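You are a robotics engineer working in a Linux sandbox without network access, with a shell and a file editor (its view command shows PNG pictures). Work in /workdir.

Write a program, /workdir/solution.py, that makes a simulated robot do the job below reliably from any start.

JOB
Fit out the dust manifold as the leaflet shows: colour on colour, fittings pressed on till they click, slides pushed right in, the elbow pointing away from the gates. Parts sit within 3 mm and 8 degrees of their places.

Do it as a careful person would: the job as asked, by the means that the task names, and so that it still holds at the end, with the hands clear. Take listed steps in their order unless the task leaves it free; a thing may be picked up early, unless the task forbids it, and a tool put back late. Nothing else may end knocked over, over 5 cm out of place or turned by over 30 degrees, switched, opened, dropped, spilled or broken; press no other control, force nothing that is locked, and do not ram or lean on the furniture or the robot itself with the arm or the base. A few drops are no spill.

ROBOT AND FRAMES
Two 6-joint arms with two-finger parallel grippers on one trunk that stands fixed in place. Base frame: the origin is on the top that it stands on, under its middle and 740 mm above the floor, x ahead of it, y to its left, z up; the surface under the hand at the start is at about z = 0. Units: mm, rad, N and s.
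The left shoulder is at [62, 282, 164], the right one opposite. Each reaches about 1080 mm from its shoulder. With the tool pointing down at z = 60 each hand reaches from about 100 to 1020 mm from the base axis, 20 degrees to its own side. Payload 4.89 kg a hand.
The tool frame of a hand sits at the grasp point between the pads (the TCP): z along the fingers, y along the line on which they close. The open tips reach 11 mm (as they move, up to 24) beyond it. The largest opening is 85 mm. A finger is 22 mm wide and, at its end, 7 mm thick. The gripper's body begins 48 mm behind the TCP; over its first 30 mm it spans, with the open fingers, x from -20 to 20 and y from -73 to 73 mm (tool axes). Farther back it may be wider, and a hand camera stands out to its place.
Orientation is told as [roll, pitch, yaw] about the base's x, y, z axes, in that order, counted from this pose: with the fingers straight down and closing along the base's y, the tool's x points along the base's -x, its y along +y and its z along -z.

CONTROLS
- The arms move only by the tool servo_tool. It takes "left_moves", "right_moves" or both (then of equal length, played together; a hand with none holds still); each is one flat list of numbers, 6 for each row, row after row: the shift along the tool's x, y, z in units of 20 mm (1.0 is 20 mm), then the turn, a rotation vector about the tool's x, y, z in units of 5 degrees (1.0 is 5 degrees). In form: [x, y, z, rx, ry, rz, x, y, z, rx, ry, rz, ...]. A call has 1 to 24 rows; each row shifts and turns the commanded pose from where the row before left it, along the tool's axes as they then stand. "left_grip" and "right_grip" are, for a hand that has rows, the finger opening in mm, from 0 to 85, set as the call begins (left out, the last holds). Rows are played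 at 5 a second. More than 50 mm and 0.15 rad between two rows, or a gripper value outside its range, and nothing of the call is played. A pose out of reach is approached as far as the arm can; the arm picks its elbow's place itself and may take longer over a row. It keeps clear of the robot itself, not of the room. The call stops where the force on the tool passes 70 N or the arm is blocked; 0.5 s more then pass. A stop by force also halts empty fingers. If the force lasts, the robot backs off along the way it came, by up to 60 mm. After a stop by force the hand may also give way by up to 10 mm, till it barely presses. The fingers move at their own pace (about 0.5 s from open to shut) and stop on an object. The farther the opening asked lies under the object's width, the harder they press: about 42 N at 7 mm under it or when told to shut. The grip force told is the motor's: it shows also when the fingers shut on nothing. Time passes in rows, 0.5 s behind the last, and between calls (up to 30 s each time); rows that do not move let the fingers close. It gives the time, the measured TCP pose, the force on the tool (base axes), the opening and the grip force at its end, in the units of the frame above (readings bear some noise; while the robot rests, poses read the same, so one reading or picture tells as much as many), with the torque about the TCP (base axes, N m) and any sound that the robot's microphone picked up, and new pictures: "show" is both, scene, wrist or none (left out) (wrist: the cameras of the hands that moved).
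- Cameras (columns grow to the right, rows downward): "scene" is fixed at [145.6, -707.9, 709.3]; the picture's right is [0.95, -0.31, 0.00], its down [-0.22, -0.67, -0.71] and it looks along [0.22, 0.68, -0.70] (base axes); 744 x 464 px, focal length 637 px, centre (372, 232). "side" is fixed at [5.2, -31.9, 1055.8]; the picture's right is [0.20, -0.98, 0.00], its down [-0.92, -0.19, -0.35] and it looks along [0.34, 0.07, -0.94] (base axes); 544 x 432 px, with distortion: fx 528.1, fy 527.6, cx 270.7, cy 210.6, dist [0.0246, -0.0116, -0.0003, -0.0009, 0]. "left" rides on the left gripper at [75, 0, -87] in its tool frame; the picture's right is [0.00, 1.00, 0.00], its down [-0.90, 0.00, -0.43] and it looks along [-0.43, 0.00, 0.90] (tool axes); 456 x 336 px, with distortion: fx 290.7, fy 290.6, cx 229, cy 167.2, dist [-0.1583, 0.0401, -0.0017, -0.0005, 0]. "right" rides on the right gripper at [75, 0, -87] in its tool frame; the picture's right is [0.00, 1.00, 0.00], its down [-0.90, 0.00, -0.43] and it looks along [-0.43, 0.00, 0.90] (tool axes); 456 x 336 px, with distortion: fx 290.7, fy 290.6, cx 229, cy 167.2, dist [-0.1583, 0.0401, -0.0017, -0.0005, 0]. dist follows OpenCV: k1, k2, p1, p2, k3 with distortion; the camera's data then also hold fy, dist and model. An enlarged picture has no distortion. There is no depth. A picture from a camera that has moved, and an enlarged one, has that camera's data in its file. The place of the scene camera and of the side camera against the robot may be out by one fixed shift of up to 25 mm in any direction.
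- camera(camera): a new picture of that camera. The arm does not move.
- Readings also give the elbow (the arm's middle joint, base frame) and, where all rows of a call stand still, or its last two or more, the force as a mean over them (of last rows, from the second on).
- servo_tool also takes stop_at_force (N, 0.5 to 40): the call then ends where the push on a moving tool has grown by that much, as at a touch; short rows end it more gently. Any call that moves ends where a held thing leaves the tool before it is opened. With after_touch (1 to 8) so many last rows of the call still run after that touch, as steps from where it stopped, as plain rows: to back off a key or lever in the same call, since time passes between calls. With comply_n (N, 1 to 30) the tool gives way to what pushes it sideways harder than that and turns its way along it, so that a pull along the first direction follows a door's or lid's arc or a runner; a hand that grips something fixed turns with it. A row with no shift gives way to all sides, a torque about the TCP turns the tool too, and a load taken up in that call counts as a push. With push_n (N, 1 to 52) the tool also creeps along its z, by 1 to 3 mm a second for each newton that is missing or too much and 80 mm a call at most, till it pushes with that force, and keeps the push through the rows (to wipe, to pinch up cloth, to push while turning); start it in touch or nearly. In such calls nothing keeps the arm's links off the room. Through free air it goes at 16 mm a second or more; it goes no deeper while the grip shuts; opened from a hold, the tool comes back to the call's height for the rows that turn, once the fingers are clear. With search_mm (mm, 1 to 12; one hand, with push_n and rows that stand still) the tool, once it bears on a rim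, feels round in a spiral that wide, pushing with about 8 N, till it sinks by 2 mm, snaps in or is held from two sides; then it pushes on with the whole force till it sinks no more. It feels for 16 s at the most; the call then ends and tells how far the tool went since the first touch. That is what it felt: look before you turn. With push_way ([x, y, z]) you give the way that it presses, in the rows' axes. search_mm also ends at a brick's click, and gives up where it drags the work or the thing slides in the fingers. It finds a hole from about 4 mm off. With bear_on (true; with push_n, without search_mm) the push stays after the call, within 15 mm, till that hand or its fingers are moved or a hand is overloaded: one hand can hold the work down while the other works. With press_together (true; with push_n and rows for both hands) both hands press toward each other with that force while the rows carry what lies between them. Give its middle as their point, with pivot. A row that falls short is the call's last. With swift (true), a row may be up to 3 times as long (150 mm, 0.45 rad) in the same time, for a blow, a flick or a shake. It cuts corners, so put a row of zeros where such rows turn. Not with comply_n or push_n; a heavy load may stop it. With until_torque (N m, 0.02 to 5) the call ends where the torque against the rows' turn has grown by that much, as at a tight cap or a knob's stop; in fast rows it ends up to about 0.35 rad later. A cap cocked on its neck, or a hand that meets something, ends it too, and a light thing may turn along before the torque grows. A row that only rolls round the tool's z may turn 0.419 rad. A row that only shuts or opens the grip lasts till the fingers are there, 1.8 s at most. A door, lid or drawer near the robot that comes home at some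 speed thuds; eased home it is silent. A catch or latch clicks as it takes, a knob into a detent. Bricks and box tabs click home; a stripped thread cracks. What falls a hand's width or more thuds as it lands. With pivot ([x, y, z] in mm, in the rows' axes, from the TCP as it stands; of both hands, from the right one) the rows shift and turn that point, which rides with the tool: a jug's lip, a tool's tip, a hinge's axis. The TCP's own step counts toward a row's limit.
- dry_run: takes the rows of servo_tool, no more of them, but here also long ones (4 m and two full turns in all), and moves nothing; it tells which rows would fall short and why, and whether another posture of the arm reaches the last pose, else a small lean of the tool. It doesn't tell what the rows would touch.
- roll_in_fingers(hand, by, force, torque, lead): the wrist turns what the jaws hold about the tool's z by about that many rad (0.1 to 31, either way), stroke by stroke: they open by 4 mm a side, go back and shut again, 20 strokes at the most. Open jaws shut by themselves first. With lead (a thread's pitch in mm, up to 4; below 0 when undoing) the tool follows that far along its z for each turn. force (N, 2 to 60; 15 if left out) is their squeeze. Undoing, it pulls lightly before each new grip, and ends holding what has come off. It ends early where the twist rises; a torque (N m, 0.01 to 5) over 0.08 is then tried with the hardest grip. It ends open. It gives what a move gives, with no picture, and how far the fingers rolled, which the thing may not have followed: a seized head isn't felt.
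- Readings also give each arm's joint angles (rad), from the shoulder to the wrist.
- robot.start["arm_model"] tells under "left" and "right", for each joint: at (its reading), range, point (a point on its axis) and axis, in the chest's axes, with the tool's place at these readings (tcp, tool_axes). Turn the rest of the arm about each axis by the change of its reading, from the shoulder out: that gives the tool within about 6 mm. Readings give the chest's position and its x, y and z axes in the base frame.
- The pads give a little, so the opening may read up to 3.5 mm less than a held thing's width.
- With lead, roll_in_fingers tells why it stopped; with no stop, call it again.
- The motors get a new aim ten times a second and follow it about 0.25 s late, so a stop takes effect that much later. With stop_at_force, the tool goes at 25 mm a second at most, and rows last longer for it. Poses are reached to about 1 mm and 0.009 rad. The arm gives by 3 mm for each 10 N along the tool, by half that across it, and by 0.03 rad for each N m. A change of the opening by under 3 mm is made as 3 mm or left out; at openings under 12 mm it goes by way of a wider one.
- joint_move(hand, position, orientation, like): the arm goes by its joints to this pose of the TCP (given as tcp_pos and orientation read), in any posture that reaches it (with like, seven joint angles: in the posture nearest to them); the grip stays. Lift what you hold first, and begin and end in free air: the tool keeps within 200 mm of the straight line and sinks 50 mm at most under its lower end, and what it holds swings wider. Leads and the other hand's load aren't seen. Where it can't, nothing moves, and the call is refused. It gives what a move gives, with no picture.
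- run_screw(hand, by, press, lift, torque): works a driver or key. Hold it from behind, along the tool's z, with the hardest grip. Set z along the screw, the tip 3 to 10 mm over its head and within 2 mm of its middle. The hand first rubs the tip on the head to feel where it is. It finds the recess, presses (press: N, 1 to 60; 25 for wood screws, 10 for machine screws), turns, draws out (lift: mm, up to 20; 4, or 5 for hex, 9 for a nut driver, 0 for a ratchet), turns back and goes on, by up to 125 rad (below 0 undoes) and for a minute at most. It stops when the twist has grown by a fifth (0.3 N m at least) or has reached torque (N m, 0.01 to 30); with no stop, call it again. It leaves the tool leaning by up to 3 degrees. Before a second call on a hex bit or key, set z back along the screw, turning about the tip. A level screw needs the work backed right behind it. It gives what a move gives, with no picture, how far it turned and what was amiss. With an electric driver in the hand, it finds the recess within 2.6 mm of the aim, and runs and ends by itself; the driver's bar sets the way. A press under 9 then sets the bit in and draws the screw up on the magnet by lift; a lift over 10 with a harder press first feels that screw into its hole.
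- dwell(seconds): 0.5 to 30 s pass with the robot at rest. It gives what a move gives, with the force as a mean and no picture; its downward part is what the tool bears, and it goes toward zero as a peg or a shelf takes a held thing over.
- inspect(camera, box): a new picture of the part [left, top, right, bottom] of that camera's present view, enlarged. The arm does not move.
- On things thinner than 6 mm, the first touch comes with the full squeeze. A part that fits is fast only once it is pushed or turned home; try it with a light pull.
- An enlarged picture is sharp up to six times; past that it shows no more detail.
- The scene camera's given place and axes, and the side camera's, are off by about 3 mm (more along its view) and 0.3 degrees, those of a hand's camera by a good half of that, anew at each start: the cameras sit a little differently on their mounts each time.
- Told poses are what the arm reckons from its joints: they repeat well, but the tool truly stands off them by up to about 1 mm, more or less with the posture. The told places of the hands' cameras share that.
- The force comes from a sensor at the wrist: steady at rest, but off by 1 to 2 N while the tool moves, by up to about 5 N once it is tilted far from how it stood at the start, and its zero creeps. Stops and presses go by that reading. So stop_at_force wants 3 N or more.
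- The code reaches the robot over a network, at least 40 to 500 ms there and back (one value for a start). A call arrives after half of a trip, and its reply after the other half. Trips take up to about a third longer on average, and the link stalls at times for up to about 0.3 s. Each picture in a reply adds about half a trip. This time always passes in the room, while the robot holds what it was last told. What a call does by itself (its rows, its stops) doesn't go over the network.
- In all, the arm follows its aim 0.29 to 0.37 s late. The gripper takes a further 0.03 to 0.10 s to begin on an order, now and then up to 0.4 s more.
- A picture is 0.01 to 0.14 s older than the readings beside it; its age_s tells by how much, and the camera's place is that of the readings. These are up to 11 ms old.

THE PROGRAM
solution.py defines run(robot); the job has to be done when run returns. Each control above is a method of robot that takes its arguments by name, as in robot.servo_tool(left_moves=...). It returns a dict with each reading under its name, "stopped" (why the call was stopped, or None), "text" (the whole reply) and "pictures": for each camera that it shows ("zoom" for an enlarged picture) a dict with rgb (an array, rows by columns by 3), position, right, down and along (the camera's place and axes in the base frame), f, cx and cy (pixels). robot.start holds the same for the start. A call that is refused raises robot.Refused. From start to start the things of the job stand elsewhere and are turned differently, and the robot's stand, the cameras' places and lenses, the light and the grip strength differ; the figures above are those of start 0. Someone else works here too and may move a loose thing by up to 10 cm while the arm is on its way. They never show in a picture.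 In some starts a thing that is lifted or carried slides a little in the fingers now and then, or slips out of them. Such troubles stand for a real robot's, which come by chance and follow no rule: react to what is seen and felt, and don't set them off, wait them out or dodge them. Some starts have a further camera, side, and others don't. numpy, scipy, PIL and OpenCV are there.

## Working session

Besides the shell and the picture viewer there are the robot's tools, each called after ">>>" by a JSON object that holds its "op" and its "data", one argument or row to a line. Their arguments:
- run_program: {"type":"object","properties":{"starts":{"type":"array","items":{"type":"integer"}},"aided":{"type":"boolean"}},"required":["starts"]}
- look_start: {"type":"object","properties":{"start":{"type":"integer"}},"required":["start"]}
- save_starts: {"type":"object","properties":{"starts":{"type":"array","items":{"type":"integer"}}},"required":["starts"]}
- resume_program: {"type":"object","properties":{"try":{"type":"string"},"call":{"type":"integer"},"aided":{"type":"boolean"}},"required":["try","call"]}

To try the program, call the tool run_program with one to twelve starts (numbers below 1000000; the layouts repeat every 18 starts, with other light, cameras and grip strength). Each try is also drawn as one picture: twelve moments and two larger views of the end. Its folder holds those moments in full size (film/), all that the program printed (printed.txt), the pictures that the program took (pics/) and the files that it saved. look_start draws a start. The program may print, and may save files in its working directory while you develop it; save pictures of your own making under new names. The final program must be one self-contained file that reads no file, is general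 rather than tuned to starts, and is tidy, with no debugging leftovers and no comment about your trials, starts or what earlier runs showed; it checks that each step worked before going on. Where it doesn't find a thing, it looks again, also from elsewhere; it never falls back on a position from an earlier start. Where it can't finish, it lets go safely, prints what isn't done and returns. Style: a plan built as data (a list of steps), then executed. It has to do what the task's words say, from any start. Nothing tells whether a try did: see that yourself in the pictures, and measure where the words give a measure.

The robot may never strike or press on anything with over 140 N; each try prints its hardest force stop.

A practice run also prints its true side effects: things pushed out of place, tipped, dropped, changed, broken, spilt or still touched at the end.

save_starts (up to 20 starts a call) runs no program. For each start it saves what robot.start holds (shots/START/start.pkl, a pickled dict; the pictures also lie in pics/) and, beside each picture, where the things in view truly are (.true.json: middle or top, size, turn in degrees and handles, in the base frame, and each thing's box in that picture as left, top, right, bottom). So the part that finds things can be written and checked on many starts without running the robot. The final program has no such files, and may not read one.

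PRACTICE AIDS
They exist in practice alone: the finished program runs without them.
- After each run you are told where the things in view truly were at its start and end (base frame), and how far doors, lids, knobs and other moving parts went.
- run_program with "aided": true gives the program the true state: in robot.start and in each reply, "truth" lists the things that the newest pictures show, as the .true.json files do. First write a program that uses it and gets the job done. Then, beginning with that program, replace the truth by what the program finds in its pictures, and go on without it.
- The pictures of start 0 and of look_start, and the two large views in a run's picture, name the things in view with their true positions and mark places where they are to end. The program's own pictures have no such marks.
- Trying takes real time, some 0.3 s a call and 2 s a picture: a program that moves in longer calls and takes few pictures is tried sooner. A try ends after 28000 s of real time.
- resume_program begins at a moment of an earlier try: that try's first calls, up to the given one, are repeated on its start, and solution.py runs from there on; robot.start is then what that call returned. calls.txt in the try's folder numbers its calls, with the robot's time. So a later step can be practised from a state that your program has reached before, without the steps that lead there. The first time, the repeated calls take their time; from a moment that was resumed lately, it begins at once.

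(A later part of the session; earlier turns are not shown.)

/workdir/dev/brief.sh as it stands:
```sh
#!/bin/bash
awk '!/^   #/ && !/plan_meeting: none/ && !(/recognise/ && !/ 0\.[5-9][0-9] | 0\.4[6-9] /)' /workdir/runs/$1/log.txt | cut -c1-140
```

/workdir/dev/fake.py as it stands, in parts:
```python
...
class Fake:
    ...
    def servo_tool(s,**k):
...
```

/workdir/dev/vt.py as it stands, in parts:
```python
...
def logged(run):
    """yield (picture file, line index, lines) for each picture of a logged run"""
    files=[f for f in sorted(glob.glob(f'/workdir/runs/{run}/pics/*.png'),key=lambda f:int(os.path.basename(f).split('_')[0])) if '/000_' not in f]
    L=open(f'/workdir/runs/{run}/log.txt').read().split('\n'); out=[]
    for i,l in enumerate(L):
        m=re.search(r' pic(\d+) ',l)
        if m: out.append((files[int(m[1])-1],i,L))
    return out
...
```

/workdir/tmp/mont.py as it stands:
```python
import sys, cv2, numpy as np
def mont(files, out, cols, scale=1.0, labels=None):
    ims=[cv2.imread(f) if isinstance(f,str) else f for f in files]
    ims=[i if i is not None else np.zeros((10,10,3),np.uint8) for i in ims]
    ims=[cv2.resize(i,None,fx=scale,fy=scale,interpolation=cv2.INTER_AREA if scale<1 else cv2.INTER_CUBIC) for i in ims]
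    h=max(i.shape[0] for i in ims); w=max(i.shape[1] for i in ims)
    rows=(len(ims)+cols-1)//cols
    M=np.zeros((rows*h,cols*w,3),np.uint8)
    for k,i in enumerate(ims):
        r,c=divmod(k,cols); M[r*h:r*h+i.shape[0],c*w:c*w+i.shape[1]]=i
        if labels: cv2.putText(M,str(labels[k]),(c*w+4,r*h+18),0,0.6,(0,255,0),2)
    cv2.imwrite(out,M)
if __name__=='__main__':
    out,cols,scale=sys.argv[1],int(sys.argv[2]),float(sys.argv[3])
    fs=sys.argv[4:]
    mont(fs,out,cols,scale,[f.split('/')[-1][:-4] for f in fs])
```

>>> {"op": "run_program", "data": {
  "starts": [216,218,219,221,222,224,225,226,227,228]
}}

```text
start 216: the program ran to its end; ended at 920 s after 494 calls; force stops 0; side effects: none; picture: runs/044_start216/film.png
truly, at the start (base frame, mm): manifold base middle [292.0, 65.0, 37.0], turned 172.0 degrees; gate slide middle [233.0, -235.0, 29.0], turned 174.0 degrees; gate slide middle [315.0, -221.0, 29.0], turned -92.0 degrees; gate slide middle [403.0, -224.0, 29.0], turned -92.0 degrees; red blast gate middle [338.0, 324.0, 29.0], turned 11.0 degrees; red hose cuff middle [465.0, 360.0, 30.0], turned -4.0 degrees; yellow blast gate middle [424.0, 214.0, 25.0], turned -93.0 degrees; yellow hose cuff middle [181.0, 378.0, 30.0], turned -60.0 degrees; blue blast gate middle [218.0, 214.0, 25.0], turned -3.0 degrees; blue hose cuff middle [378.0, 406.0, 34.0], turned -36.0 degrees; outlet elbow middle [430.0, -343.0, 29.0], turned -9.0 degrees; blanking cap middle [224.0, -307.0, 18.0], turned -92.0 degrees; blanking cap middle [312.0, -163.0, 15.0], turned -94.0 degrees; leaflet middle [584.0, 50.0, 133.0], turned -86.0 degrees; slide board middle [314.0, -266.0, 9.0], turned -92.0 degrees; gate board middle [325.0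, 320.0, 5.0], turned -90.0 degrees
truly, at the end (base frame, mm): manifold base middle [292.0, 64.0, 37.0], turned 172.0 degrees; gate slide middle [209.0, 122.0, 90.0], turned 172.0 degrees; gate slide middle [299.0, 110.0, 90.0], turned 172.0 degrees; gate slide middle [387.0, 98.0, 90.0], turned 172.0 degrees; red blast gate middle [386.0, 88.0, 82.0], turned 173.0 degrees; red hose cuff middle [386.0, 88.0, 114.0], turned 31.0 degrees; yellow blast gate middle [297.0, 100.0, 82.0], turned 172.0 degrees; yellow hose cuff middle [297.0, 100.0, 114.0], turned -93.0 degrees; blue blast gate middle [208.0, 112.0, 82.0], turned 172.0 degrees; blue hose cuff middle [208.0, 112.0, 114.0], turned -72.0 degrees; outlet elbow middle [284.0, 6.0, 96.0], turned 172.0 degrees; blanking cap middle [375.0, 4.0, 71.0], turned -42.0 degrees; blanking cap middle [197.0, 28.0, 71.0], turned 48.0 degrees; gate board middle [325.0, 320.0, 5.0], turned -90.0 degrees
left cap: TUMBLED
red gate: the red gate is not where it was
red gate's slide: TUMBLED
blue gate's slide: TUMBLED
blue gate's slide: the slide 3 slipped out of the fingers
blue gate's slide: the slide 3 slipped out of the fingers

start 218: the program ran to its end; ended at 1524 s after 640 calls; force stops 0; side effects: none; picture: runs/044_start218/film.png
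truly, at the start (base frame, mm): manifold base middle [266.0, -31.0, 37.0], turned 126.0 degrees; gate slide middle [187.0, -265.0, 29.0], turned -90.0 degrees; gate slide middle [278.0, -277.0, 30.0], turned 2.0 degrees; gate slide middle [400.0, -276.0, 22.0], turned 101.0 degrees; red blast gate middle [293.0, 239.0, 29.0], turned -178.0 degrees; red hose cuff middle [396.0, 287.0, 34.0], turned 86.0 degrees; yellow blast gate middle [399.0, 190.0, 26.0], turned 158.0 degrees; yellow hose cuff middle [86.0, 234.0, 25.0], turned -139.0 degrees; blue blast gate middle [187.0, 225.0, 29.0], turned -90.0 degrees; blue hose cuff middle [235.0, 377.0, 30.0], turned 173.0 degrees; outlet elbow middle [472.0, -373.0, 20.0], turned -3.0 degrees; blanking cap middle [187.0, -355.0, 18.0], turned -90.0 degrees; blanking cap middle [275.0, -355.0, 18.0], turned -90.0 degrees; leaflet middle [556.0, -47.0, 133.0], turned -89.0 degrees; gate board middle [275.0, 270.0, 5.0], turned -90.0 degrees; slide board middle [275.0, -310.0, 9.0], turned -90.0 degrees
truly, at the end (base frame, mm): manifold base middle [267.0, -31.0, 37.0], turned 125.0 degrees; gate slide middle [252.0, 70.0, 90.0], turned 125.0 degrees; gate slide middle [304.0, -3.0, 90.0], turned 125.0 degrees; gate slide middle [356.0, -77.0, 90.0], turned 125.0 degrees; red blast gate middle [348.0, -83.0, 82.0], turned 125.0 degrees; red hose cuff middle [348.0, -83.0, 114.0], turned 56.0 degrees; yellow blast gate middle [296.0, -10.0, 82.0], turned 125.0 degrees; yellow hose cuff middle [296.0, -10.0, 114.0], turned -150.0 degrees; blue blast gate middle [244.0, 64.0, 82.0], turned 126.0 degrees; blue hose cuff middle [244.0, 64.0, 114.0], turned -48.0 degrees; outlet elbow middle [219.0, -64.0, 96.0], turned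 123.0 degrees; blanking cap middle [280.0, -132.0, 71.0], turned -171.0 degrees; blanking cap middle [175.0, 15.0, 71.0], turned 112.0 degrees; slide board middle [275.0, -318.0, 9.0], turned -89.0 degrees
left cap: TUMBLED
right cap: the fingers did not close on the cap 1
yellow gate: TUMBLED
red gate's slide: TUMBLED
red gate's slide: the slide 1 is not where it was
blue gate's slide: TUMBLED
blue cuff: TUMBLED

start 219: the program ran to its end; ended at 960 s after 562 calls; force stops 0; side effects: none; picture: runs/044_start219/film.png
truly, at the start (base frame, mm): manifold base middle [337.0, -68.0, 37.0], turned -92.0 degrees; gate slide middle [243.0, -301.0, 29.0], turned -88.0 degrees; gate slide middle [331.0, -297.0, 29.0], turned -88.0 degrees; gate slide middle [419.0, -294.0, 29.0], turned -88.0 degrees; red blast gate middle [315.0, 239.0, 29.0], turned -65.0 degrees; red hose cuff middle [419.0, 322.0, 31.0], turned 81.0 degrees; yellow blast gate middle [448.0, 167.0, 29.0], turned 158.0 degrees; yellow hose cuff middle [187.0, 280.0, 31.0], turned 7.0 degrees; blue blast gate middle [213.0, 154.0, 29.0], turned -93.0 degrees; blue hose cuff middle [410.0, 251.0, 34.0], turned 5.0 degrees; outlet elbow middle [413.0, -358.0, 29.0], turned -63.0 degrees; blanking cap middle [267.0, -374.0, 18.0], turned 53.0 degrees; blanking cap middle [335.0, -387.0, 18.0], turned -88.0 degrees; leaflet middle [596.0, -67.0, 133.0], turned -90.0 degrees; slide board middle [334.0, -342.0, 9.0], turned -88.0 degrees; gate board middle [325.0, 220.0, 5.0], turned -90.0 degrees
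truly, at the end (base frame, mm): manifold base middle [337.0, -68.0, 37.0], turned -92.0 degrees; gate slide middle [290.0, -67.0, 90.0], turned -92.0 degrees; gate slide middle [294.0, 23.0, 90.0], turned -92.0 degrees; gate slide middle [287.0, -156.0, 90.0], turned -92.0 degrees; red blast gate middle [304.0, 23.0, 82.0], turned -92.0 degrees; red hose cuff middle [304.0, 23.0, 114.0], turned 0.0 degrees; yellow blast gate middle [301.0, -67.0, 82.0], turned -92.0 degrees; yellow hose cuff middle [301.0, -67.0, 114.0], turned 51.0 degrees; blue blast gate middle [297.0, -157.0, 82.0], turned -92.0 degrees; blue hose cuff middle [297.0, -157.0, 114.0], turned -24.0 degrees; outlet elbow middle [395.0, -70.0, 96.0], turned -92.0 degrees; blanking cap middle [388.0, 20.0, 71.0], turned 112.0 degrees; blanking cap middle [381.0, -160.0, 71.0], turned -179.0 degrees; slide board middle [334.0, -342.0, 9.0], turned -88.0 degrees
left cap: TUMBLED
right cap: the fingers could not get round the cap 2
yellow gate: TUMBLED
red gate's slide: TUMBLED
blue gate's slide: the slide 1 is not where it was
blue gate's slide: TUMBLED
blue cuff: TUMBLED

start 221: the program ran to its end; ended at 1109 s after 570 calls; force stops 0; side effects: none; picture: runs/044_start221/film.png
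truly, at the start (base frame, mm): manifold base middle [347.0, -5.0, 37.0], turned -165.0 degrees; gate slide middle [287.0, -265.0, 29.0], turned -90.0 degrees; gate slide middle [384.0, -194.0, 12.0], turned -93.0 degrees; gate slide middle [479.0, -264.0, 29.0], turned -42.0 degrees; red blast gate middle [375.0, 225.0, 29.0], turned -90.0 degrees; red hose cuff middle [304.0, 327.0, 34.0], turned -15.0 degrees; yellow blast gate middle [490.0, 179.0, 27.0], turned 141.0 degrees; yellow hose cuff middle [171.0, 330.0, 25.0], turned 73.0 degrees; blue blast gate middle [276.0, 184.0, 29.0], turned 50.0 degrees; blue hose cuff middle [473.0, 297.0, 34.0], turned -125.0 degrees; outlet elbow middle [518.0, -334.0, 25.0], turned 111.0 degrees; blanking cap middle [305.0, -208.0, 15.0], turned -180.0 degrees; blanking cap middle [320.0, -343.0, 18.0], turned -157.0 degrees; slide board middle [375.0, -310.0, 9.0], turned -90.0 degrees; leaflet middle [657.0, 7.0, 133.0], turned -90.0 degrees; gate board middle [375.0, 270.0, 5.0], turned -90.0 degrees
truly, at the end (base frame, mm): manifold base middle [347.0, -5.0, 37.0], turned -165.0 degrees; gate slide middle [336.0, 40.0, 90.0], turned -165.0 degrees; gate slide middle [423.0, 62.0, 90.0], turned -166.0 degrees; gate slide middle [248.0, 17.0, 90.0], turned -166.0 degrees; red blast gate middle [425.0, 52.0, 82.0], turned -166.0 degrees; red hose cuff middle [425.0, 52.0, 114.0], turned -63.0 degrees; yellow blast gate middle [338.0, 30.0, 82.0], turned -165.0 degrees; yellow hose cuff middle [338.0, 30.0, 114.0], turned 38.0 degrees; blue blast gate middle [251.0, 7.0, 82.0], turned -165.0 degrees; blue hose cuff middle [251.0, 7.0, 114.0], turned -70.0 degrees; outlet elbow middle [361.0, -61.0, 96.0], turned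 -167.0 degrees; blanking cap middle [272.0, -74.0, 71.0], turned -82.0 degrees; blanking cap middle [446.0, -29.0, 71.0], turned -123.0 degrees; slide board middle [375.0, -310.0, 9.0], turned -90.0 degrees
left cap: TUMBLED
left cap: the fingers met something beside the cap 2
right cap: the cap 1 is not where it was
right cap: cannot make out the cap 1 in the fingers
right cap: the fingers did not close on the cap 1
right cap: the cap 1 is not where it was
red gate's slide: TUMBLED
yellow gate's slide: the slide 1 is not where it was
blue gate's slide: TUMBLED
blue cuff: TUMBLED

start 222: the program ran to its end; ended at 749 s after 353 calls; force stops 0; side effects: none; picture: runs/044_start222/film.png
truly, at the start (base frame, mm): manifold base middle [238.0, -29.0, 37.0], turned 122.0 degrees; gate slide middle [174.0, -270.0, 29.0], turned 148.0 degrees; gate slide middle [275.0, -265.0, 29.0], turned -90.0 degrees; gate slide middle [402.0, -258.0, 21.0], turned -11.0 degrees; red blast gate middle [275.0, 225.0, 29.0], turned -90.0 degrees; red hose cuff middle [415.0, 341.0, 30.0], turned -54.0 degrees; yellow blast gate middle [363.0, 225.0, 29.0], turned -90.0 degrees; yellow hose cuff middle [51.0, 265.0, 25.0], turned -16.0 degrees; blue blast gate middle [187.0, 225.0, 29.0], turned -90.0 degrees; blue hose cuff middle [275.0, 315.0, 34.0], turned -90.0 degrees; outlet elbow middle [359.0, -408.0, 27.0], turned -54.0 degrees; blanking cap middle [187.0, -355.0, 18.0], turned -90.0 degrees; blanking cap middle [275.0, -355.0, 18.0], turned -90.0 degrees; leaflet middle [543.0, 24.0, 133.0], turned -94.0 degrees; gate board middle [275.0, 270.0, 5.0], turned -90.0 degrees; slide board middle [275.0, -310.0, 9.0], turned -90.0 degrees
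truly, at the end (base frame, mm): manifold base middle [238.0, -29.0, 37.0], turned 122.0 degrees; gate slide middle [195.0, -264.0, 29.0], turned 147.0 degrees; gate slide middle [257.0, -263.0, 28.0], turned -95.0 degrees; gate slide middle [435.0, -268.0, 18.0], turned -4.0 degrees; red blast gate middle [275.0, 225.0, 29.0], turned -90.0 degrees; red hose cuff middle [415.0, 341.0, 30.0], turned -54.0 degrees; yellow blast gate middle [363.0, 225.0, 29.0], turned -90.0 degrees; yellow hose cuff middle [51.0, 265.0, 25.0], turned -16.0 degrees; blue blast gate middle [187.0, 225.0, 29.0], turned -90.0 degrees; blue hose cuff middle [275.0, 315.0, 34.0], turned -90.0 degrees; outlet elbow middle [372.0, -412.0, 27.0], turned -62.0 degrees; blanking cap middle [245.0, -131.0, 71.0], turned -168.0 degrees; blanking cap middle [622.0, -577.0, 22.0], turned 5.0 degrees; slide board middle [294.0, -310.0, 9.0], turned -93.0 degrees
: the fingers could not get round the cap 1
right cap: the fingers could not get round the cap 1
right cap: the fingers could not get round the cap 1
right cap: the fingers could not get round the cap 1
right cap: the fingers could not get round the cap 1
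right cap: the fingers could not get round the cap 1
Stopped, gave up on the right cap. Not done: right cap, elbow, red gate, yellow gate, blue

start 224: the program ran to its end; ended at 506 s after 230 calls; force stops 0; side effects: none; picture: runs/044_start224/film.png
truly, at the start (base frame, mm): manifold base middle [258.0, -39.0, 37.0], turned -86.0 degrees; gate slide middle [187.0, -265.0, 29.0], turned -90.0 degrees; gate slide middle [275.0, -265.0, 29.0], turned -90.0 degrees; gate slide middle [404.0, -250.0, 20.0], turned 166.0 degrees; red blast gate middle [275.0, 225.0, 29.0], turned -90.0 degrees; red hose cuff middle [398.0, 367.0, 30.0], turned 21.0 degrees; yellow blast gate middle [372.0, 194.0, 29.0], turned -104.0 degrees; yellow hose cuff middle [40.0, 292.0, 25.0], turned 159.0 degrees; blue blast gate middle [149.0, 181.0, 26.0], turned -123.0 degrees; blue hose cuff middle [226.0, 358.0, 34.0], turned -50.0 degrees; outlet elbow middle [442.0, -469.0, 20.0], turned -56.0 degrees; blanking cap middle [187.0, -355.0, 18.0], turned -90.0 degrees; blanking cap middle [275.0, -355.0, 18.0], turned -90.0 degrees; leaflet middle [544.0, 1.0, 133.0], turned -88.0 degrees; slide board middle [275.0, -310.0, 9.0], turned -90.0 degrees; gate board middle [275.0, 270.0, 5.0], turned -90.0 degrees
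truly, at the end (base frame, mm): manifold base middle [258.0, -39.0, 37.0], turned -86.0 degrees; gate slide middle [186.0, -264.0, 29.0], turned -89.0 degrees; gate slide middle [274.0, -264.0, 29.0], turned -90.0 degrees; gate slide middle [409.0, -248.0, 19.0], turned 169.0 degrees; red blast gate middle [275.0, 225.0, 29.0], turned -90.0 degrees; red hose cuff middle [398.0, 367.0, 30.0], turned 21.0 degrees; yellow blast gate middle [372.0, 194.0, 29.0], turned -104.0 degrees; yellow hose cuff middle [40.0, 292.0, 25.0], turned 159.0 degrees; blue blast gate middle [149.0, 181.0, 26.0], turned -123.0 degrees; blue hose cuff middle [226.0, 358.0, 34.0], turned -50.0 degrees; outlet elbow middle [442.0, -469.0, 20.0], turned -56.0 degrees; blanking cap middle [300.0, 54.0, 71.0], turned -174.0 degrees; blanking cap middle [627.0, -531.0, 22.0], turned -174.0 degrees; slide board middle [275.0, -308.0, 9.0], turned -89.0 degrees
ght cap: the cap 1 is not where it was
right cap: the cap 1 is not where it was
right cap: the fingers did not close on the cap 1
right cap: the cap 1 is not where it was
right cap: the cap 1 is not where it was
right cap: the fingers did not close on the cap 1
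Stopped, gave up on the right cap. Not done: right cap, elbow, red gate, yellow gate, blue
way to the rest: no free way for the right arm

start 225: the program ran to its end; ended at 512 s after 225 calls; force stops 0; side effects: none; picture: runs/044_start225/film.png
truly, at the start (base frame, mm): manifold base middle [261.0, -48.0, 37.0], turned 164.0 degrees; gate slide middle [178.0, -298.0, 29.0], turned 76.0 degrees; gate slide middle [295.0, -230.0, 12.0], turned 40.0 degrees; gate slide middle [362.0, -315.0, 29.0], turned -94.0 degrees; red blast gate middle [275.0, 175.0, 29.0], turned -90.0 degrees; red hose cuff middle [415.0, 280.0, 30.0], turned -98.0 degrees; yellow blast gate middle [401.0, 140.0, 27.0], turned -160.0 degrees; yellow hose cuff middle [129.0, 288.0, 29.0], turned 52.0 degrees; blue blast gate middle [187.0, 175.0, 29.0], turned -90.0 degrees; blue hose cuff middle [275.0, 265.0, 34.0], turned -90.0 degrees; outlet elbow middle [359.0, -389.0, 29.0], turned 45.0 degrees; blanking cap middle [180.0, -392.0, 18.0], turned -94.0 degrees; blanking cap middle [268.0, -398.0, 18.0], turned -94.0 degrees; leaflet middle [545.0, -70.0, 133.0], turned -90.0 degrees; gate board middle [275.0, 220.0, 5.0], turned -90.0 degrees; slide board middle [271.0, -353.0, 9.0], turned -94.0 degrees
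truly, at the end (base frame, mm): manifold base middle [261.0, -48.0, 37.0], turned 164.0 degrees; gate slide middle [156.0, -309.0, 29.0], turned 84.0 degrees; gate slide middle [292.0, -220.0, 12.0], turned 34.0 degrees; gate slide middle [350.0, -306.0, 29.0], turned -93.0 degrees; red blast gate middle [275.0, 175.0, 29.0], turned -90.0 degrees; red hose cuff middle [415.0, 280.0, 30.0], turned -98.0 degrees; yellow blast gate middle [401.0, 140.0, 27.0], turned -160.0 degrees; yellow hose cuff middle [129.0, 288.0, 29.0], turned 52.0 degrees; blue blast gate middle [187.0, 175.0, 29.0], turned -90.0 degrees; blue hose cuff middle [275.0, 265.0, 34.0], turned -90.0 degrees; outlet elbow middle [347.0, -374.0, 29.0], turned 57.0 degrees; blanking cap middle [335.0, -118.0, 71.0], turned -88.0 degrees; blanking cap middle [622.0, -746.0, 9.0], turned -171.0 degrees; slide board middle [256.0, -351.0, 9.0], turned -86.0 degrees
 cap: the cap 2 is not where it was
right cap: the cap 2 is not where it was
right cap: the fingers did not close on the cap 2
right cap: the fingers did not close on the cap 2
right cap: the cap 2 is not where it was
right cap: the cap 2 is not where it was
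right cap: the fingers did not close on the cap 2
Stopped, gave up on the right cap. Not done: right cap, elbow, red gate, yellow gate, blue

start 226: the program ran to its end; ended at 1683 s after 731 calls; force stops 0; side effects: none; picture: runs/044_start226/film.png
truly, at the start (base frame, mm): manifold base middle [268.0, 53.0, 37.0], turned 175.0 degrees; gate slide middle [187.0, -265.0, 29.0], turned -90.0 degrees; gate slide middle [275.0, -265.0, 29.0], turned -90.0 degrees; gate slide middle [363.0, -265.0, 29.0], turned -90.0 degrees; red blast gate middle [275.0, 225.0, 29.0], turned -90.0 degrees; red hose cuff middle [412.0, 316.0, 31.0], turned 99.0 degrees; yellow blast gate middle [377.0, 242.0, 29.0], turned 17.0 degrees; yellow hose cuff middle [183.0, 329.0, 34.0], turned -156.0 degrees; blue blast gate middle [154.0, 225.0, 29.0], turned -165.0 degrees; blue hose cuff middle [272.0, 341.0, 34.0], turned -4.0 degrees; outlet elbow middle [416.0, -381.0, 23.0], turned -15.0 degrees; blanking cap middle [187.0, -355.0, 18.0], turned -90.0 degrees; blanking cap middle [266.0, -336.0, 18.0], turned 134.0 degrees; leaflet middle [555.0, -47.0, 133.0], turned -89.0 degrees; gate board middle [275.0, 270.0, 5.0], turned -90.0 degrees; slide board middle [275.0, -310.0, 9.0], turned -90.0 degrees
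truly, at the end (base frame, mm): manifold base middle [268.0, 53.0, 37.0], turned 175.0 degrees; gate slide middle [271.0, 99.0, 90.0], turned 176.0 degrees; gate slide middle [182.0, 106.0, 90.0], turned 175.0 degrees; gate slide middle [362.0, 92.0, 90.0], turned 175.0 degrees; red blast gate middle [361.0, 81.0, 82.0], turned 175.0 degrees; red hose cuff middle [361.0, 81.0, 114.0], turned 18.0 degrees; yellow blast gate middle [271.0, 89.0, 82.0], turned 176.0 degrees; yellow hose cuff middle [271.0, 89.0, 114.0], turned -114.0 degrees; blue blast gate middle [181.0, 96.0, 82.0], turned 175.0 degrees; blue hose cuff middle [181.0, 96.0, 114.0], turned 34.0 degrees; outlet elbow middle [263.0, -5.0, 96.0], turned 175.0 degrees; blanking cap middle [354.0, -2.0, 71.0], turned 180.0 degrees; blanking cap middle [174.0, 12.0, 71.0], turned -86.0 degrees; slide board middle [275.0, -310.0, 9.0], turned -90.0 degrees
left cap: the fingers did not close on the cap 1
left cap: the cap 1 is not where it was
left cap: TUMBLED
yellow gate: TUMBLED
red gate's slide: TUMBLED
blue gate's slide: TUMBLED
blue gate's slide: the slide 3 is not where it was
blue gate's slide: the slide 3 is not where it was
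blue gate's slide: the part has to be gripped anew
blue cuff: TUMBLED

start 227: the program ran to its end; ended at 882 s after 516 calls; force stops 0; side effects: none; picture: runs/044_start227/film.png
truly, at the start (base frame, mm): manifold base middle [402.0, 14.0, 37.0], turned -74.0 degrees; gate slide middle [287.0, -215.0, 29.0], turned -90.0 degrees; gate slide middle [375.0, -215.0, 29.0], turned -90.0 degrees; gate slide middle [463.0, -215.0, 29.0], turned -90.0 degrees; red blast gate middle [341.0, 296.0, 29.0], turned -179.0 degrees; red hose cuff middle [504.0, 415.0, 29.0], turned -150.0 degrees; yellow blast gate middle [516.0, 303.0, 25.0], turned -93.0 degrees; yellow hose cuff middle [233.0, 341.0, 30.0], turned 41.0 degrees; blue blast gate middle [254.0, 239.0, 27.0], turned -175.0 degrees; blue hose cuff middle [429.0, 377.0, 34.0], turned -146.0 degrees; outlet elbow middle [459.0, -367.0, 24.0], turned 11.0 degrees; blanking cap middle [287.0, -305.0, 18.0], turned -90.0 degrees; blanking cap middle [375.0, -305.0, 18.0], turned -90.0 degrees; gate board middle [375.0, 320.0, 5.0], turned -90.0 degrees; leaflet middle [648.0, 17.0, 133.0], turned -92.0 degrees; slide board middle [375.0, -260.0, 9.0], turned -90.0 degrees
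truly, at the end (base frame, mm): manifold base middle [402.0, 14.0, 37.0], turned -74.0 degrees; gate slide middle [357.0, 1.0, 90.0], turned -74.0 degrees; gate slide middle [333.0, 89.0, 90.0], turned -74.0 degrees; gate slide middle [382.0, -85.0, 90.0], turned -74.0 degrees; red blast gate middle [343.0, 91.0, 82.0], turned -74.0 degrees; red hose cuff middle [343.0, 91.0, 114.0], turned -177.0 degrees; yellow blast gate middle [367.0, 4.0, 82.0], turned -74.0 degrees; yellow hose cuff middle [367.0, 4.0, 114.0], turned 93.0 degrees; blue blast gate middle [392.0, -82.0, 82.0], turned -74.0 degrees; blue hose cuff middle [392.0, -82.0, 114.0], turned -30.0 degrees; outlet elbow middle [458.0, 30.0, 96.0], turned -75.0 degrees; blanking cap middle [472.0, -60.0, 71.0], turned -43.0 degrees; blanking cap middle [424.0, 114.0, 71.0], turned -110.0 degrees; gate board middle [375.0, 320.0, 5.0], turned -90.0 degrees
left cap: TUMBLED
elbow: the elbow slipped out of the fingers
yellow gate: TUMBLED
yellow gate: the slot did not show where the gate lay
red gate's slide: TUMBLED
blue gate's slide: TUMBLED
blue cuff: TUMBLED

start 228: the program ran to its end; ended at 617 s after 304 calls; force stops 0; side effects: none; picture: runs/044_start228/film.png
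truly, at the start (base frame, mm): manifold base middle [288.0, 22.0, 37.0], turned 11.0 degrees; gate slide middle [230.0, -265.0, 29.0], turned 134.0 degrees; gate slide middle [331.0, -213.0, 22.0], turned 24.0 degrees; gate slide middle [447.0, -213.0, 22.0], turned -39.0 degrees; red blast gate middle [334.0, 220.0, 29.0], turned -94.0 degrees; red hose cuff middle [452.0, 336.0, 34.0], turned -69.0 degrees; yellow blast gate middle [422.0, 213.0, 29.0], turned -94.0 degrees; yellow hose cuff middle [135.0, 296.0, 25.0], turned 115.0 degrees; blue blast gate middle [238.0, 244.0, 29.0], turned -86.0 degrees; blue hose cuff middle [343.0, 342.0, 34.0], turned 2.0 degrees; outlet elbow middle [456.0, -390.0, 26.0], turned -64.0 degrees; blanking cap middle [246.0, -351.0, 18.0], turned -86.0 degrees; blanking cap middle [333.0, -345.0, 18.0], turned -86.0 degrees; leaflet middle [595.0, -20.0, 133.0], turned -90.0 degrees; slide board middle [330.0, -300.0, 9.0], turned -86.0 degrees; gate board middle [337.0, 265.0, 5.0], turned -94.0 degrees
truly, at the end (base frame, mm): manifold base middle [288.0, 22.0, 37.0], turned 11.0 degrees; gate slide middle [243.0, -259.0, 29.0], turned 143.0 degrees; gate slide middle [355.0, -205.0, 21.0], turned -6.0 degrees; gate slide middle [483.0, -225.0, 18.0], turned 4.0 degrees; red blast gate middle [334.0, 220.0, 29.0], turned -94.0 degrees; red hose cuff middle [452.0, 336.0, 34.0], turned -69.0 degrees; yellow blast gate middle [422.0, 213.0, 29.0], turned -94.0 degrees; blue blast gate middle [238.0, 244.0, 29.0], turned -86.0 degrees; blue hose cuff middle [343.0, 342.0, 34.0], turned 2.0 degrees; outlet elbow middle [467.0, -398.0, 25.0], turned -82.0 degrees; blanking cap middle [191.0, 53.0, 71.0], turned -120.0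 degrees; blanking cap middle [667.0, -567.0, 22.0], turned 156.0 degrees; slide board middle [351.0, -300.0, 9.0], turned -88.0 degrees
e it was
right cap: the cap 1 is not where it was
right cap: the fingers met something beside the cap 1
right cap: the cap 1 is not where it was
right cap: the cap 1 is not where it was
right cap: the cap 1 is not where it was
right cap: the cap 1 is not where it was
right cap: the cap 1 is not where it was
Stopped, gave up on the right cap. Not done: right cap, elbow, red gate, yellow gate, blue
```

```bash
cd /workdir; for r in 222 224 225 228; do echo "--- $r"; dev/brief.sh 044_start$r | sed -n '/TUMBLED/,$p' | grep -v "STEP\|plan_meeting\|refit: base" | head -22 | cut -c1-120; done
```

```text
--- 222
left cap: TUMBLED
 > recognise: cap 1 0.63 [ 350.9 -279.9   24.7] yaw 0.2 tilt 85.0 (0.3s)
 > choose_grasp: cap 2 right pitch 30 w 44 cost 1683 [ 8.4  8.4 29.5] yaw -135.0 tilt 150.0 (1.0s)
 > recognise: cap 2 0.84 [ 188.9 -354.7   11.5] yaw -3.8 tilt 0.7 (0.2s)
 > refit: cap 2 0.84 [ 189.  -354.7   11.5] yaw 4.7 tilt 0.6 moved [-0.4  0.7  2.4] 1.4deg (0.1s)
 > choose_grasp: cap 2 right pitch 30 w 44 cost 1099 [ 8.4  8.4 29.5] yaw -135.0 tilt 150.0 (0.5s)
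 > refit: cap 2 0.79 [ 189.  -357.7   80.1] yaw 4.8 tilt 2.7 moved [ 0.6 -2.1 -1.5] 2.2deg (0.0s)
 > refit: cap 2 0.80 [ 329.1 -181.5  150.6] yaw -73.0 tilt 3.2 moved [0.3 0.6 0.2] 3.0deg (0.0s)
 > refit: cap 2 0.80 [ 245.4 -132.5   85.8] yaw -73.4 tilt 0.9 moved [ 0.1 -0.2 -0.1] 0.8deg (0.0s)
 > refit: cap 2 0.77 [ 245.7 -132.9   64.3] yaw 121.8 tilt 0.0 moved [ 0.4 -0.4  3.1] 0.1deg (0.0s)
 > check_place: cap 2 proud False [0. 0. 0.] (0.2s)
 > choose_grasp: cap 1 right pitch 70 w 44 cost 2392 [ -3.8 -14.1  14.3] yaw -105.0 tilt 110.0 (1.9s)
 > recognise: cap 1 0.51 [ 351.6 -276.8   27.8] yaw -0.4 tilt 82.7 (0.4s)
 > refit: cap 1 0.60 [ 351.5 -276.9   28.4] yaw 0.2 tilt 82.7 moved [0.6 3.  3.7] 2.6deg (0.2s)
 > choose_grasp: cap 1 right pitch 70 w 44 cost 2091 [ -7.3 -12.6  14.3] yaw -120.0 tilt 110.0 (0.9s)
right cap: the fingers did not close on the cap 1
 > choose_grasp: cap 1 right pitch 70 w 44 cost 2963 [ -7.3 -12.6  14.3] yaw 60.0 tilt 110.0 (0.9s)
 > refit: cap 1 0.03 [ 353.4 -276.3   29. ] yaw 6.7 tilt 85.5 moved [1.9 0.5 1.2] 7.2deg (0.2s)
right cap: the cap 1 is not where it was
 > recognise: elbow 0.49 [ 371.2 -123.6  135.1] yaw 128.9 tilt 105.6 (0.9s)
 > recognise: elbow 0.47 [183.5 127.  106.6] yaw -143.4 tilt 73.3 (0.8s)
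 > recognise: slide 3 0.46 [105.9  47.7  79.3] yaw -59.5 tilt 10.2 (0.4s)
--- 224
left cap: TUMBLED
 > recognise: cap 1 0.49 [ 347.2 -279.6   26.7] yaw 2.0 tilt 73.1 (0.4s)
 > choose_grasp: cap 2 right pitch 30 w 44 cost 1590 [ 8.4  8.4 29.5] yaw -135.0 tilt 150.0 (1.4s)
 > recognise: cap 2 0.85 [ 187.4 -354.    11.7] yaw -6.5 tilt 1.0 (0.2s)
 > refit: cap 2 0.71 [ 187.  -353.7    9.2] yaw -0.2 tilt 3.4 moved [-1.2  1.2  0.4] 4.1deg (0.0s)
 > choose_grasp: cap 2 right pitch 30 w 44 cost 1118 [ 8.4  8.4 29.5] yaw -135.0 tilt 150.0 (0.4s)
 > refit: cap 2 0.82 [ 187.2 -354.7   79.8] yaw -1.5 tilt 2.7 moved [-0.3 -0.2 -1.7] 2.8deg (0.0s)
 > refit: cap 2 0.79 [376.5 -12.8 151.7] yaw -85.6 tilt 3.6 moved [0.4 0.6 0.2] 3.3deg (0.0s)
 > refit: cap 2 0.81 [300.5  53.5  86.5] yaw -85.4 tilt 0.8 moved [-0.2 -0.  -0.1] 0.8deg (0.0s)
 > refit: cap 2 0.74 [301.   53.4  64.6] yaw -85.5 tilt 0.0 moved [ 0.6 -0.3  3.2] 0.1deg (0.0s)
 > check_place: cap 2 proud False [0. 0. 0.] (0.1s)
 > choose_grasp: cap 1 left pitch 30 w 44 cost 4189 [ -3.1 -11.4  29.5] yaw -105.0 tilt 150.0 (1.1s)
 > recognise: cap 1 0.47 [ 352.5 -246.9   36.3] yaw -0.7 tilt 76.1 (0.3s)
 > refit: cap 1 0.26 [ 353.2 -273.3   28.1] yaw 5.5 tilt 75.7 moved [6.  6.3 1.4] 4.9deg (0.2s)
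 > choose_grasp: cap 1 right pitch 15 w 44 cost 2954 [ 0.   5.4 29.1] yaw 90.0 tilt 165.0 (0.7s)
 > refit: cap 1 0.20 [ 354.6 -257.5   36.4] yaw -7.6 tilt 71.2 moved [  2.1 -10.6   0.1] 11.9deg (0.2s)
right cap: the cap 1 is not where it was
 > recognise: cap 1 0.51 [ 350.6 -279.6   28.1] yaw 1.5 tilt 76.8 (0.3s)
 > choose_grasp: cap 1 right pitch 70 w 44 cost 1685 [ -3.8 -14.1  14.3] yaw -105.0 tilt 110.0 (0.9s)
 > recognise: cap 1 0.50 [ 350.  -277.    21.6] yaw 1.8 tilt 75.1 (0.4s)
 > refit: cap 1 0.59 [ 349.9 -277.6   23.7] yaw 1.9 tilt 75.1 moved [-0.7  2.  -4.4] 2.2deg (0.2s)
 > choose_grasp: cap 1 right pitch 90 w 18 cost 1236 [  0.  -17.5   9. ] yaw 180.0 tilt 90.0 (1.8s)
--- 225
left cap: TUMBLED
 > recognise: cap 2 0.62 [ 264.8 -321.2   22.8] yaw -4.0 tilt 92.0 (0.4s)
 > choose_grasp: cap 1 left pitch 15 w 44 cost 3377 [ 2.7  4.7 29.1] yaw 60.0 tilt 165.0 (1.2s)
 > recognise: cap 1 0.61 [ 178.4 -390.8    9.3] yaw 1.9 tilt 0.2 (0.3s)
 > refit: cap 1 0.68 [ 178.3 -390.9    9.2] yaw -2.2 tilt 0.1 moved [-5.6  0.5 -0.7] 1.5deg (0.2s)
 > choose_grasp: cap 1 left pitch 15 w 44 cost 1151 [ 2.7  4.7 29.1] yaw 60.0 tilt 165.0 (0.4s)
left cap: the fingers did not close on the cap 1
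 > choose_grasp: cap 1 left pitch 30 w 44 cost 1255 [ 8.4  8.4 29.5] yaw 45.0 tilt 150.0 (1.0s)
 > recognise: cap 1 0.67 [ 175.4 -392.5    9.3] yaw 4.7 tilt 0.1 (0.3s)
 > refit: cap 1 0.75 [ 175.4 -392.5    9.2] yaw -3.4 tilt 0.1 moved [-3.  -1.7 -0. ] 0.3deg (0.0s)
 > choose_grasp: cap 1 left pitch 30 w 44 cost 1094 [ 8.4  8.4 29.5] yaw 45.0 tilt 150.0 (0.4s)
 > refit: cap 1 0.64 [ 174.3 -390.6   80. ] yaw -3.7 tilt 0.7 moved [-0.5  1.7  0.6] 1.9deg (0.2s)
 > refit: cap 1 0.74 [ 341.2 -111.6  149.3] yaw -0.5 tilt 0.6 moved [-0.3 -0.4 -0.2] 0.7deg (0.0s)
 > refit: cap 1 0.71 [ 332.7 -116.6   87. ] yaw -0.5 tilt 0.3 moved [ 0.1  0.1 -0. ] 0.2deg (0.0s)
 > refit: cap 1 0.75 [ 332.4 -117.3   62. ] yaw 164.5 tilt 0.0 moved [-0.6 -0.6 -0.1] 0.0deg (0.0s)
 > check_place: cap 1 proud False [0. 0. 0.] (0.1s)
 > choose_grasp: cap 2 left pitch 90 w 44 cost 1052 [ -0.  -15.5   9. ] yaw 90.0 tilt 90.0 (0.7s)
 > recognise: cap 2 0.56 [ 262.3 -294.    20.2] yaw 1.8 tilt 69.2 (0.4s)
 > refit: cap 2 0.20 [ 259.9 -318.1   26.3] yaw -6.3 tilt 85.4 moved [-4.9  3.1  3.5] 7.3deg (0.3s)
 > choose_grasp: cap 2 left pitch 70 w 44 cost 725 [ 0.  14.6 14.3] yaw 90.0 tilt 110.0 (0.7s)
right cap: the fingers did not close on the cap 2
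 > choose_grasp: cap 2 left pitch 90 w 44 cost 1366 [ 0.  15.5  9. ] yaw 90.0 tilt 90.0 (0.9s)
--- 228
left cap: TUMBLED
 > recognise: cap 1 0.49 [ 318.9 -271.1   21.1] yaw 1.4 tilt 77.3 (0.3s)
 > choose_grasp: cap 2 right pitch 15 w 44 cost 1073 [ 5.2  1.4 29.1] yaw -165.0 tilt 165.0 (1.3s)
 > recognise: cap 2 0.76 [ 246.4 -352.7   11.2] yaw -0.2 tilt 1.7 (0.2s)
 > refit: cap 2 0.76 [ 246.4 -352.7   11.1] yaw -0.7 tilt 1.7 moved [-0.6 -1.   1.5] 0.6deg (0.0s)
 > choose_grasp: cap 2 right pitch 15 w 44 cost 690 [ 5.2  1.4 29.1] yaw -165.0 tilt 165.0 (0.6s)
 > refit: cap 2 0.69 [ 247.  -353.4   79.4] yaw -0.4 tilt 2.6 moved [ 0.1 -1.5 -1.2] 1.0deg (0.2s)
 > refit: cap 2 0.71 [253.5  28.9 150.1] yaw -34.2 tilt 0.2 moved [ 0.1 -0.  -0.2] 0.3deg (0.0s)
 > refit: cap 2 0.71 [191.4  51.4  87.2] yaw -33.7 tilt 0.3 moved [-0.   0.   0.1] 0.7deg (0.1s)
 > refit: cap 2 0.81 [190.9  51.4  65.2] yaw 10.6 tilt 0.0 moved [-0.7 -0.2  3.1] 0.1deg (0.0s)
 > check_place: cap 2 proud False [0. 0. 0.] (0.1s)
 > choose_grasp: cap 1 right pitch 70 w 44 cost 1690 [ -0.  -14.6  14.3] yaw -90.0 tilt 110.0 (1.2s)
 > refit: cap 1 0.58 [ 317.3 -267.6   15.7] yaw 0.9 tilt 75.2 moved [-1.6  3.5 -5.4] 2.2deg (0.3s)
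 > choose_grasp: cap 1 right pitch 70 w 44 cost 1563 [ -0.  -14.6  14.3] yaw -90.0 tilt 110.0 (1.0s)
right cap: the fingers did not close on the cap 1
 > choose_grasp: cap 1 left pitch 90 w 44 cost 4389 [ -0.  -15.5   9. ] yaw 90.0 tilt 90.0 (1.1s)
 > refit: cap 1 0.06 [ 315.4 -267.    15.2] yaw -7.5 tilt 65.5 moved [-1.9  0.6 -0.5] 12.3deg (0.2s)
right cap: the cap 1 is not where it was
 > recognise: elbow 0.61 [ 433.5 -408.2   22.7] yaw -82.1 tilt 77.5 (1.1s)
 > recognise: elbow 0.61 [ 433.4 -408.2   22.6] yaw -82.3 tilt 77.5 (0.9s)
 > recognise: cap 1 0.46 [ 419.7 -261.3   28. ] yaw 2.3 tilt 99.5 (0.3s)
 > recognise: cap 1 0.57 [ 335.5 -264.5   26.5] yaw 2.3 tilt 99.5 (0.4s)
```

```bash
cd /workdir && for r in 222 225 228 226; do echo "--- $r"; n=$(grep -n "did not close" runs/044_start$r/log.txt | head -1 | cut -d: -f1); sed -n "$((n-9)),$((n))p" runs/044_start$r/log.txt | cut -c1-260; done
```

```text
--- 222
   #97 pic51 inspect {'camera': 'right', 'box': [144, 95, 315, 221]} 
 > recognise: cap 1 0.51 [ 351.6 -276.8   27.8] yaw -0.4 tilt 82.7 (0.4s)
 > refit: cap 1 0.60 [ 351.5 -276.9   28.4] yaw 0.2 tilt 82.7 moved [0.6 3.  3.7] 2.6deg (0.2s)
 > plan_meeting: [270.   0. 230.] yaw 15.6 tilt 56.0 pitch 0 (0.2s)
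 > choose_grasp: cap 1 right pitch 70 w 44 cost 2091 [ -7.3 -12.6  14.3] yaw -120.0 tilt 110.0 (0.9s)
   #98 t185.8 {right_moves: 3, right_grip: 57.0} -> [328.9, -255.0, 77.1] [-0.47, 0.185, 1.41] F[-0.7, 0.5, 1.6] gap 57.2 
   #99 t188.0 {right_moves: 4, stop_at_force: 7} -> [344.5, -264.9, 43.1] [-0.47, 0.185, 1.412] F[-1.1, 0.3, 1.1] gap 57.2 
   #100 t189.3 {right_moves: 1, right_grip: 0.0} -> [344.0, -265.0, 42.8] [-0.468, 0.185, 1.412] F[-1.1, -0.1, 0.7] gap 0.0 
   #101 t190.6 {right_moves: 1, right_grip: 57.0} -> [344.1, -264.9, 43.0] [-0.468, 0.185, 1.412] F[-0.6, 0.2, 2.1] gap 56.8 
right cap: the fingers did not close on the cap 1
--- 225
   #74 t165.1 {left_moves: 17} -> [194.7, -371.2, 102.6] [0.019, -0.25, -2.133] F[-1.0, -1.3, 0.8] gap 57.2 
   #75 pic42 inspect {'camera': 'left', 'box': [146, 98, 310, 219]} 
 > recognise: cap 1 0.61 [ 178.4 -390.8    9.3] yaw 1.9 tilt 0.2 (0.3s)
 > refit: cap 1 0.68 [ 178.3 -390.9    9.2] yaw -2.2 tilt 0.1 moved [-5.6  0.5 -0.7] 1.5deg (0.2s)
 > choose_grasp: cap 1 left pitch 15 w 44 cost 1151 [ 2.7  4.7 29.1] yaw 60.0 tilt 165.0 (0.4s)
   #76 t167.6 {left_moves: 2, left_grip: 57.0} -> [188.1, -377.9, 76.9] [-0.002, -0.265, -2.154] F[-0.2, -0.9, 0.4] gap 57.2 
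   #77 t169.7 {left_moves: 5, stop_at_force: 7} -> [184.1, -384.0, 50.1] [-0.002, -0.265, -2.147] F[-0.8, -0.2, 0.6] gap 57.2 ["left hand out of reach, approached as far as the arm can: row 4 (row 4: the arm would meet the robots body; short by 4.0 mm and 0.0 
   #78 t171.5 {left_moves: 1, left_grip: 0.0} -> [183.7, -384.4, 52.9] [0.004, -0.267, -2.147] F[0.2, 0.2, 6.2] gap 0.0 
   #79 t173.8 {left_moves: 1, left_grip: 57.0} -> [183.8, -384.3, 53.3] [0.002, -0.267, -2.147] F[-0.9, -0.5, 0.0] gap 56.8 
left cap: the fingers did not close on the cap 1
--- 228
 > recognise: cap 1 0.27 [ 314.1 -254.4   41.9] yaw 3.2 tilt 111.5 (0.3s)
 > refit: cap 1 0.58 [ 317.3 -267.6   15.7] yaw 0.9 tilt 75.2 moved [-1.6  3.5 -5.4] 2.2deg (0.3s)
 > plan_meeting: [270.   0. 230.] yaw 11.3 tilt 36.6 pitch 0 (0.2s)
 > choose_grasp: cap 1 right pitch 70 w 44 cost 1563 [ -0.  -14.6  14.3] yaw -90.0 tilt 110.0 (1.0s)
   #89 t174.5 {right_moves: 2, right_grip: 57.0} -> [304.9, -254.5, 72.5] [-0.21, 0.079, 1.571] F[-1.3, 0.5, 0.7] gap 56.4 
   #90 t177.1 {right_moves: 5, stop_at_force: 7} -> [312.5, -257.7, 35.8] [-0.208, 0.08, 1.571] F[-0.7, -0.3, 2.1] gap 56.4 ["stopped in row 5 (right hand): the force on the tool changed by as much as was asked; the commanded pose now lies on the rows line, as
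   #91 t178.1 {right_moves: 1} -> [312.3, -257.6, 36.9] [-0.209, 0.082, 1.571] F[-1.5, 0.3, 0.4] gap 56.4 
   #92 t179.4 {right_moves: 1, right_grip: 0.0} -> [313.1, -257.0, 41.7] [-0.213, 0.087, 1.571] F[-1.1, -1.7, 14.3] gap 0.0 
   #93 t181.2 {right_moves: 1, right_grip: 57.0} -> [313.0, -257.0, 41.9] [-0.213, 0.086, 1.571] F[-1.0, 0.1, 0.4] gap 57.5 
right cap: the fingers did not close on the cap 1
--- 226
   #47 t114.2 {right_moves: 16} -> [286.2, -327.3, 101.5] [0.0, 0.238, 0.47] F[-0.4, 0.5, 0.8] gap 57.2 
   #48 pic29 inspect {'camera': 'right', 'box': [147, 96, 313, 218]} 
 > recognise: cap 1 0.70 [ 267.6 -336.8   10.6] yaw 1.7 tilt 2.4 (0.3s)
 > refit: cap 1 0.71 [ 267.5 -336.7   10.6] yaw 12.0 tilt 2.2 moved [-0.6 -0.3  1.1] 1.0deg (0.0s)
 > choose_grasp: cap 1 right pitch 15 w 44 cost 694 [ 5.2  1.4 29.1] yaw -165.0 tilt 165.0 (0.6s)
   #49 t117.1 {right_moves: 2, right_grip: 57.0} -> [278.9, -330.0, 79.7] [-0.019, 0.227, 0.466] F[-0.4, 0.0, 0.8] gap 57.2 
   #50 t119.7 {right_moves: 5, stop_at_force: 7} -> [271.0, -333.8, 39.8] [-0.019, 0.227, 0.466] F[-0.3, 0.2, 1.0] gap 57.2 
   #51 t121.3 {right_moves: 1, right_grip: 0.0} -> [271.1, -333.8, 39.9] [-0.021, 0.227, 0.466] F[-0.2, 0.4, 1.1] gap 0.0 
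   #52 t122.8 {right_moves: 1, right_grip: 57.0} -> [271.0, -333.8, 39.8] [-0.019, 0.227, 0.466] F[-0.5, -0.1, 1.0] gap 57.2 
left cap: the fingers did not close on the cap 1
```

```bash
cd /workdir && cat > solution.py <<'E'
def run(robot):
    robot.camera(camera="right"); robot.camera(camera="scene")
    for g in (50, 46, 42, 38, 30):
        r = robot.servo_tool(right_moves=[0]*6, right_grip=g, show="wrist"); print(g, r["right_finger_gap"], r["right_wrist_force"])
E
```

```text
(no output)
```

>>> {"op": "resume_program", "data": {
  "try": "044_start222",
  "call": 99
}}

```text
start 222: the program ran to its end; ended at 193 s after 7 calls; force stops 0; side effects: duct right is still touched; picture: runs/045_start222/film.png
truly, at the start (base frame, mm): manifold base middle [238.0, -29.0, 37.0], turned 122.0 degrees; gate slide middle [174.0, -270.0, 29.0], turned 148.0 degrees; gate slide middle [275.0, -265.0, 29.0], turned -90.0 degrees; gate slide middle [402.0, -258.0, 21.0], turned -11.0 degrees; red blast gate middle [275.0, 225.0, 29.0], turned -90.0 degrees; red hose cuff middle [415.0, 341.0, 30.0], turned -54.0 degrees; yellow blast gate middle [363.0, 225.0, 29.0], turned -90.0 degrees; yellow hose cuff middle [51.0, 265.0, 25.0], turned -16.0 degrees; blue blast gate middle [187.0, 225.0, 29.0], turned -90.0 degrees; blue hose cuff middle [275.0, 315.0, 34.0], turned -90.0 degrees; outlet elbow middle [359.0, -408.0, 27.0], turned -54.0 degrees; blanking cap middle [187.0, -355.0, 18.0], turned -90.0 degrees; blanking cap middle [275.0, -355.0, 18.0], turned -90.0 degrees; leaflet middle [543.0, 24.0, 133.0], turned -94.0 degrees; gate board middle [275.0, 270.0, 5.0], turned -90.0 degrees; slide board middle [275.0, -310.0, 9.0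], turned -90.0 degrees
truly, at the end (base frame, mm): manifold base middle [238.0, -29.0, 37.0], turned 122.0 degrees; gate slide middle [186.0, -267.0, 29.0], turned 147.0 degrees; gate slide middle [287.0, -265.0, 29.0], turned -92.0 degrees; gate slide middle [426.0, -265.0, 18.0], turned -2.0 degrees; red blast gate middle [275.0, 225.0, 29.0], turned -90.0 degrees; red hose cuff middle [415.0, 341.0, 30.0], turned -54.0 degrees; yellow blast gate middle [363.0, 225.0, 29.0], turned -90.0 degrees; yellow hose cuff middle [51.0, 265.0, 25.0], turned -16.0 degrees; blue blast gate middle [187.0, 225.0, 29.0], turned -90.0 degrees; blue hose cuff middle [275.0, 315.0, 34.0], turned -90.0 degrees; outlet elbow middle [367.0, -411.0, 27.0], turned -58.0 degrees; blanking cap middle [245.0, -131.0, 71.0], turned -168.0 degrees; blanking cap middle [622.0, -577.0, 22.0], turned 5.0 degrees; slide board middle [286.0, -310.0, 9.0], turned -92.0 degrees; leaflet middle [543.0, 24.0, 133.0], turned -94.0 degrees
50 50.4 [-1.1, 0.1, 0.7]
46 46.4 [-1.6, 0.8, 1.0]
42 42.4 [-1.0, 0.8, 0.6]
38 38.4 [-1.7, 0.8, 0.8]
30 29.6 [-0.9, 0.4, 0.8]
```

```bash
cd /workdir && export OMP_NUM_THREADS=1; ls runs/045_start222/pics/*.png | tail -8; python3 - <<'E'
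import sys; sys.path.insert(0,'/workdir/dev')
from vt import *
P=logged('044_start222'); fs=[P[k-1][0] for k in (51,)]
t=[f for f,i,L in P if any('cap 1 0.63' in l for l in L[i+1:i+2])]
open('/workdir/tmp/files.txt','w').write(' '.join(t+fs+sorted(glob.glob('/workdir/runs/045_start222/pics/*.png'))[-7:-3]))
E
python3 tmp/mont.py tmp/a.png 3 1 $(cat tmp/files.txt); sed -n '/choose_grasp: cap 1 right pitch 30/,/TUMBLED/p' runs/044_start222/log.txt | tail -12 | cut -c1-220
```

```text
runs/045_start222/pics/126_right.png
runs/045_start222/pics/127_scene.png
runs/045_start222/pics/128_right.png
runs/045_start222/pics/129_right.png
runs/045_start222/pics/130_right.png
runs/045_start222/pics/131_right.png
runs/045_start222/pics/132_right.png
```

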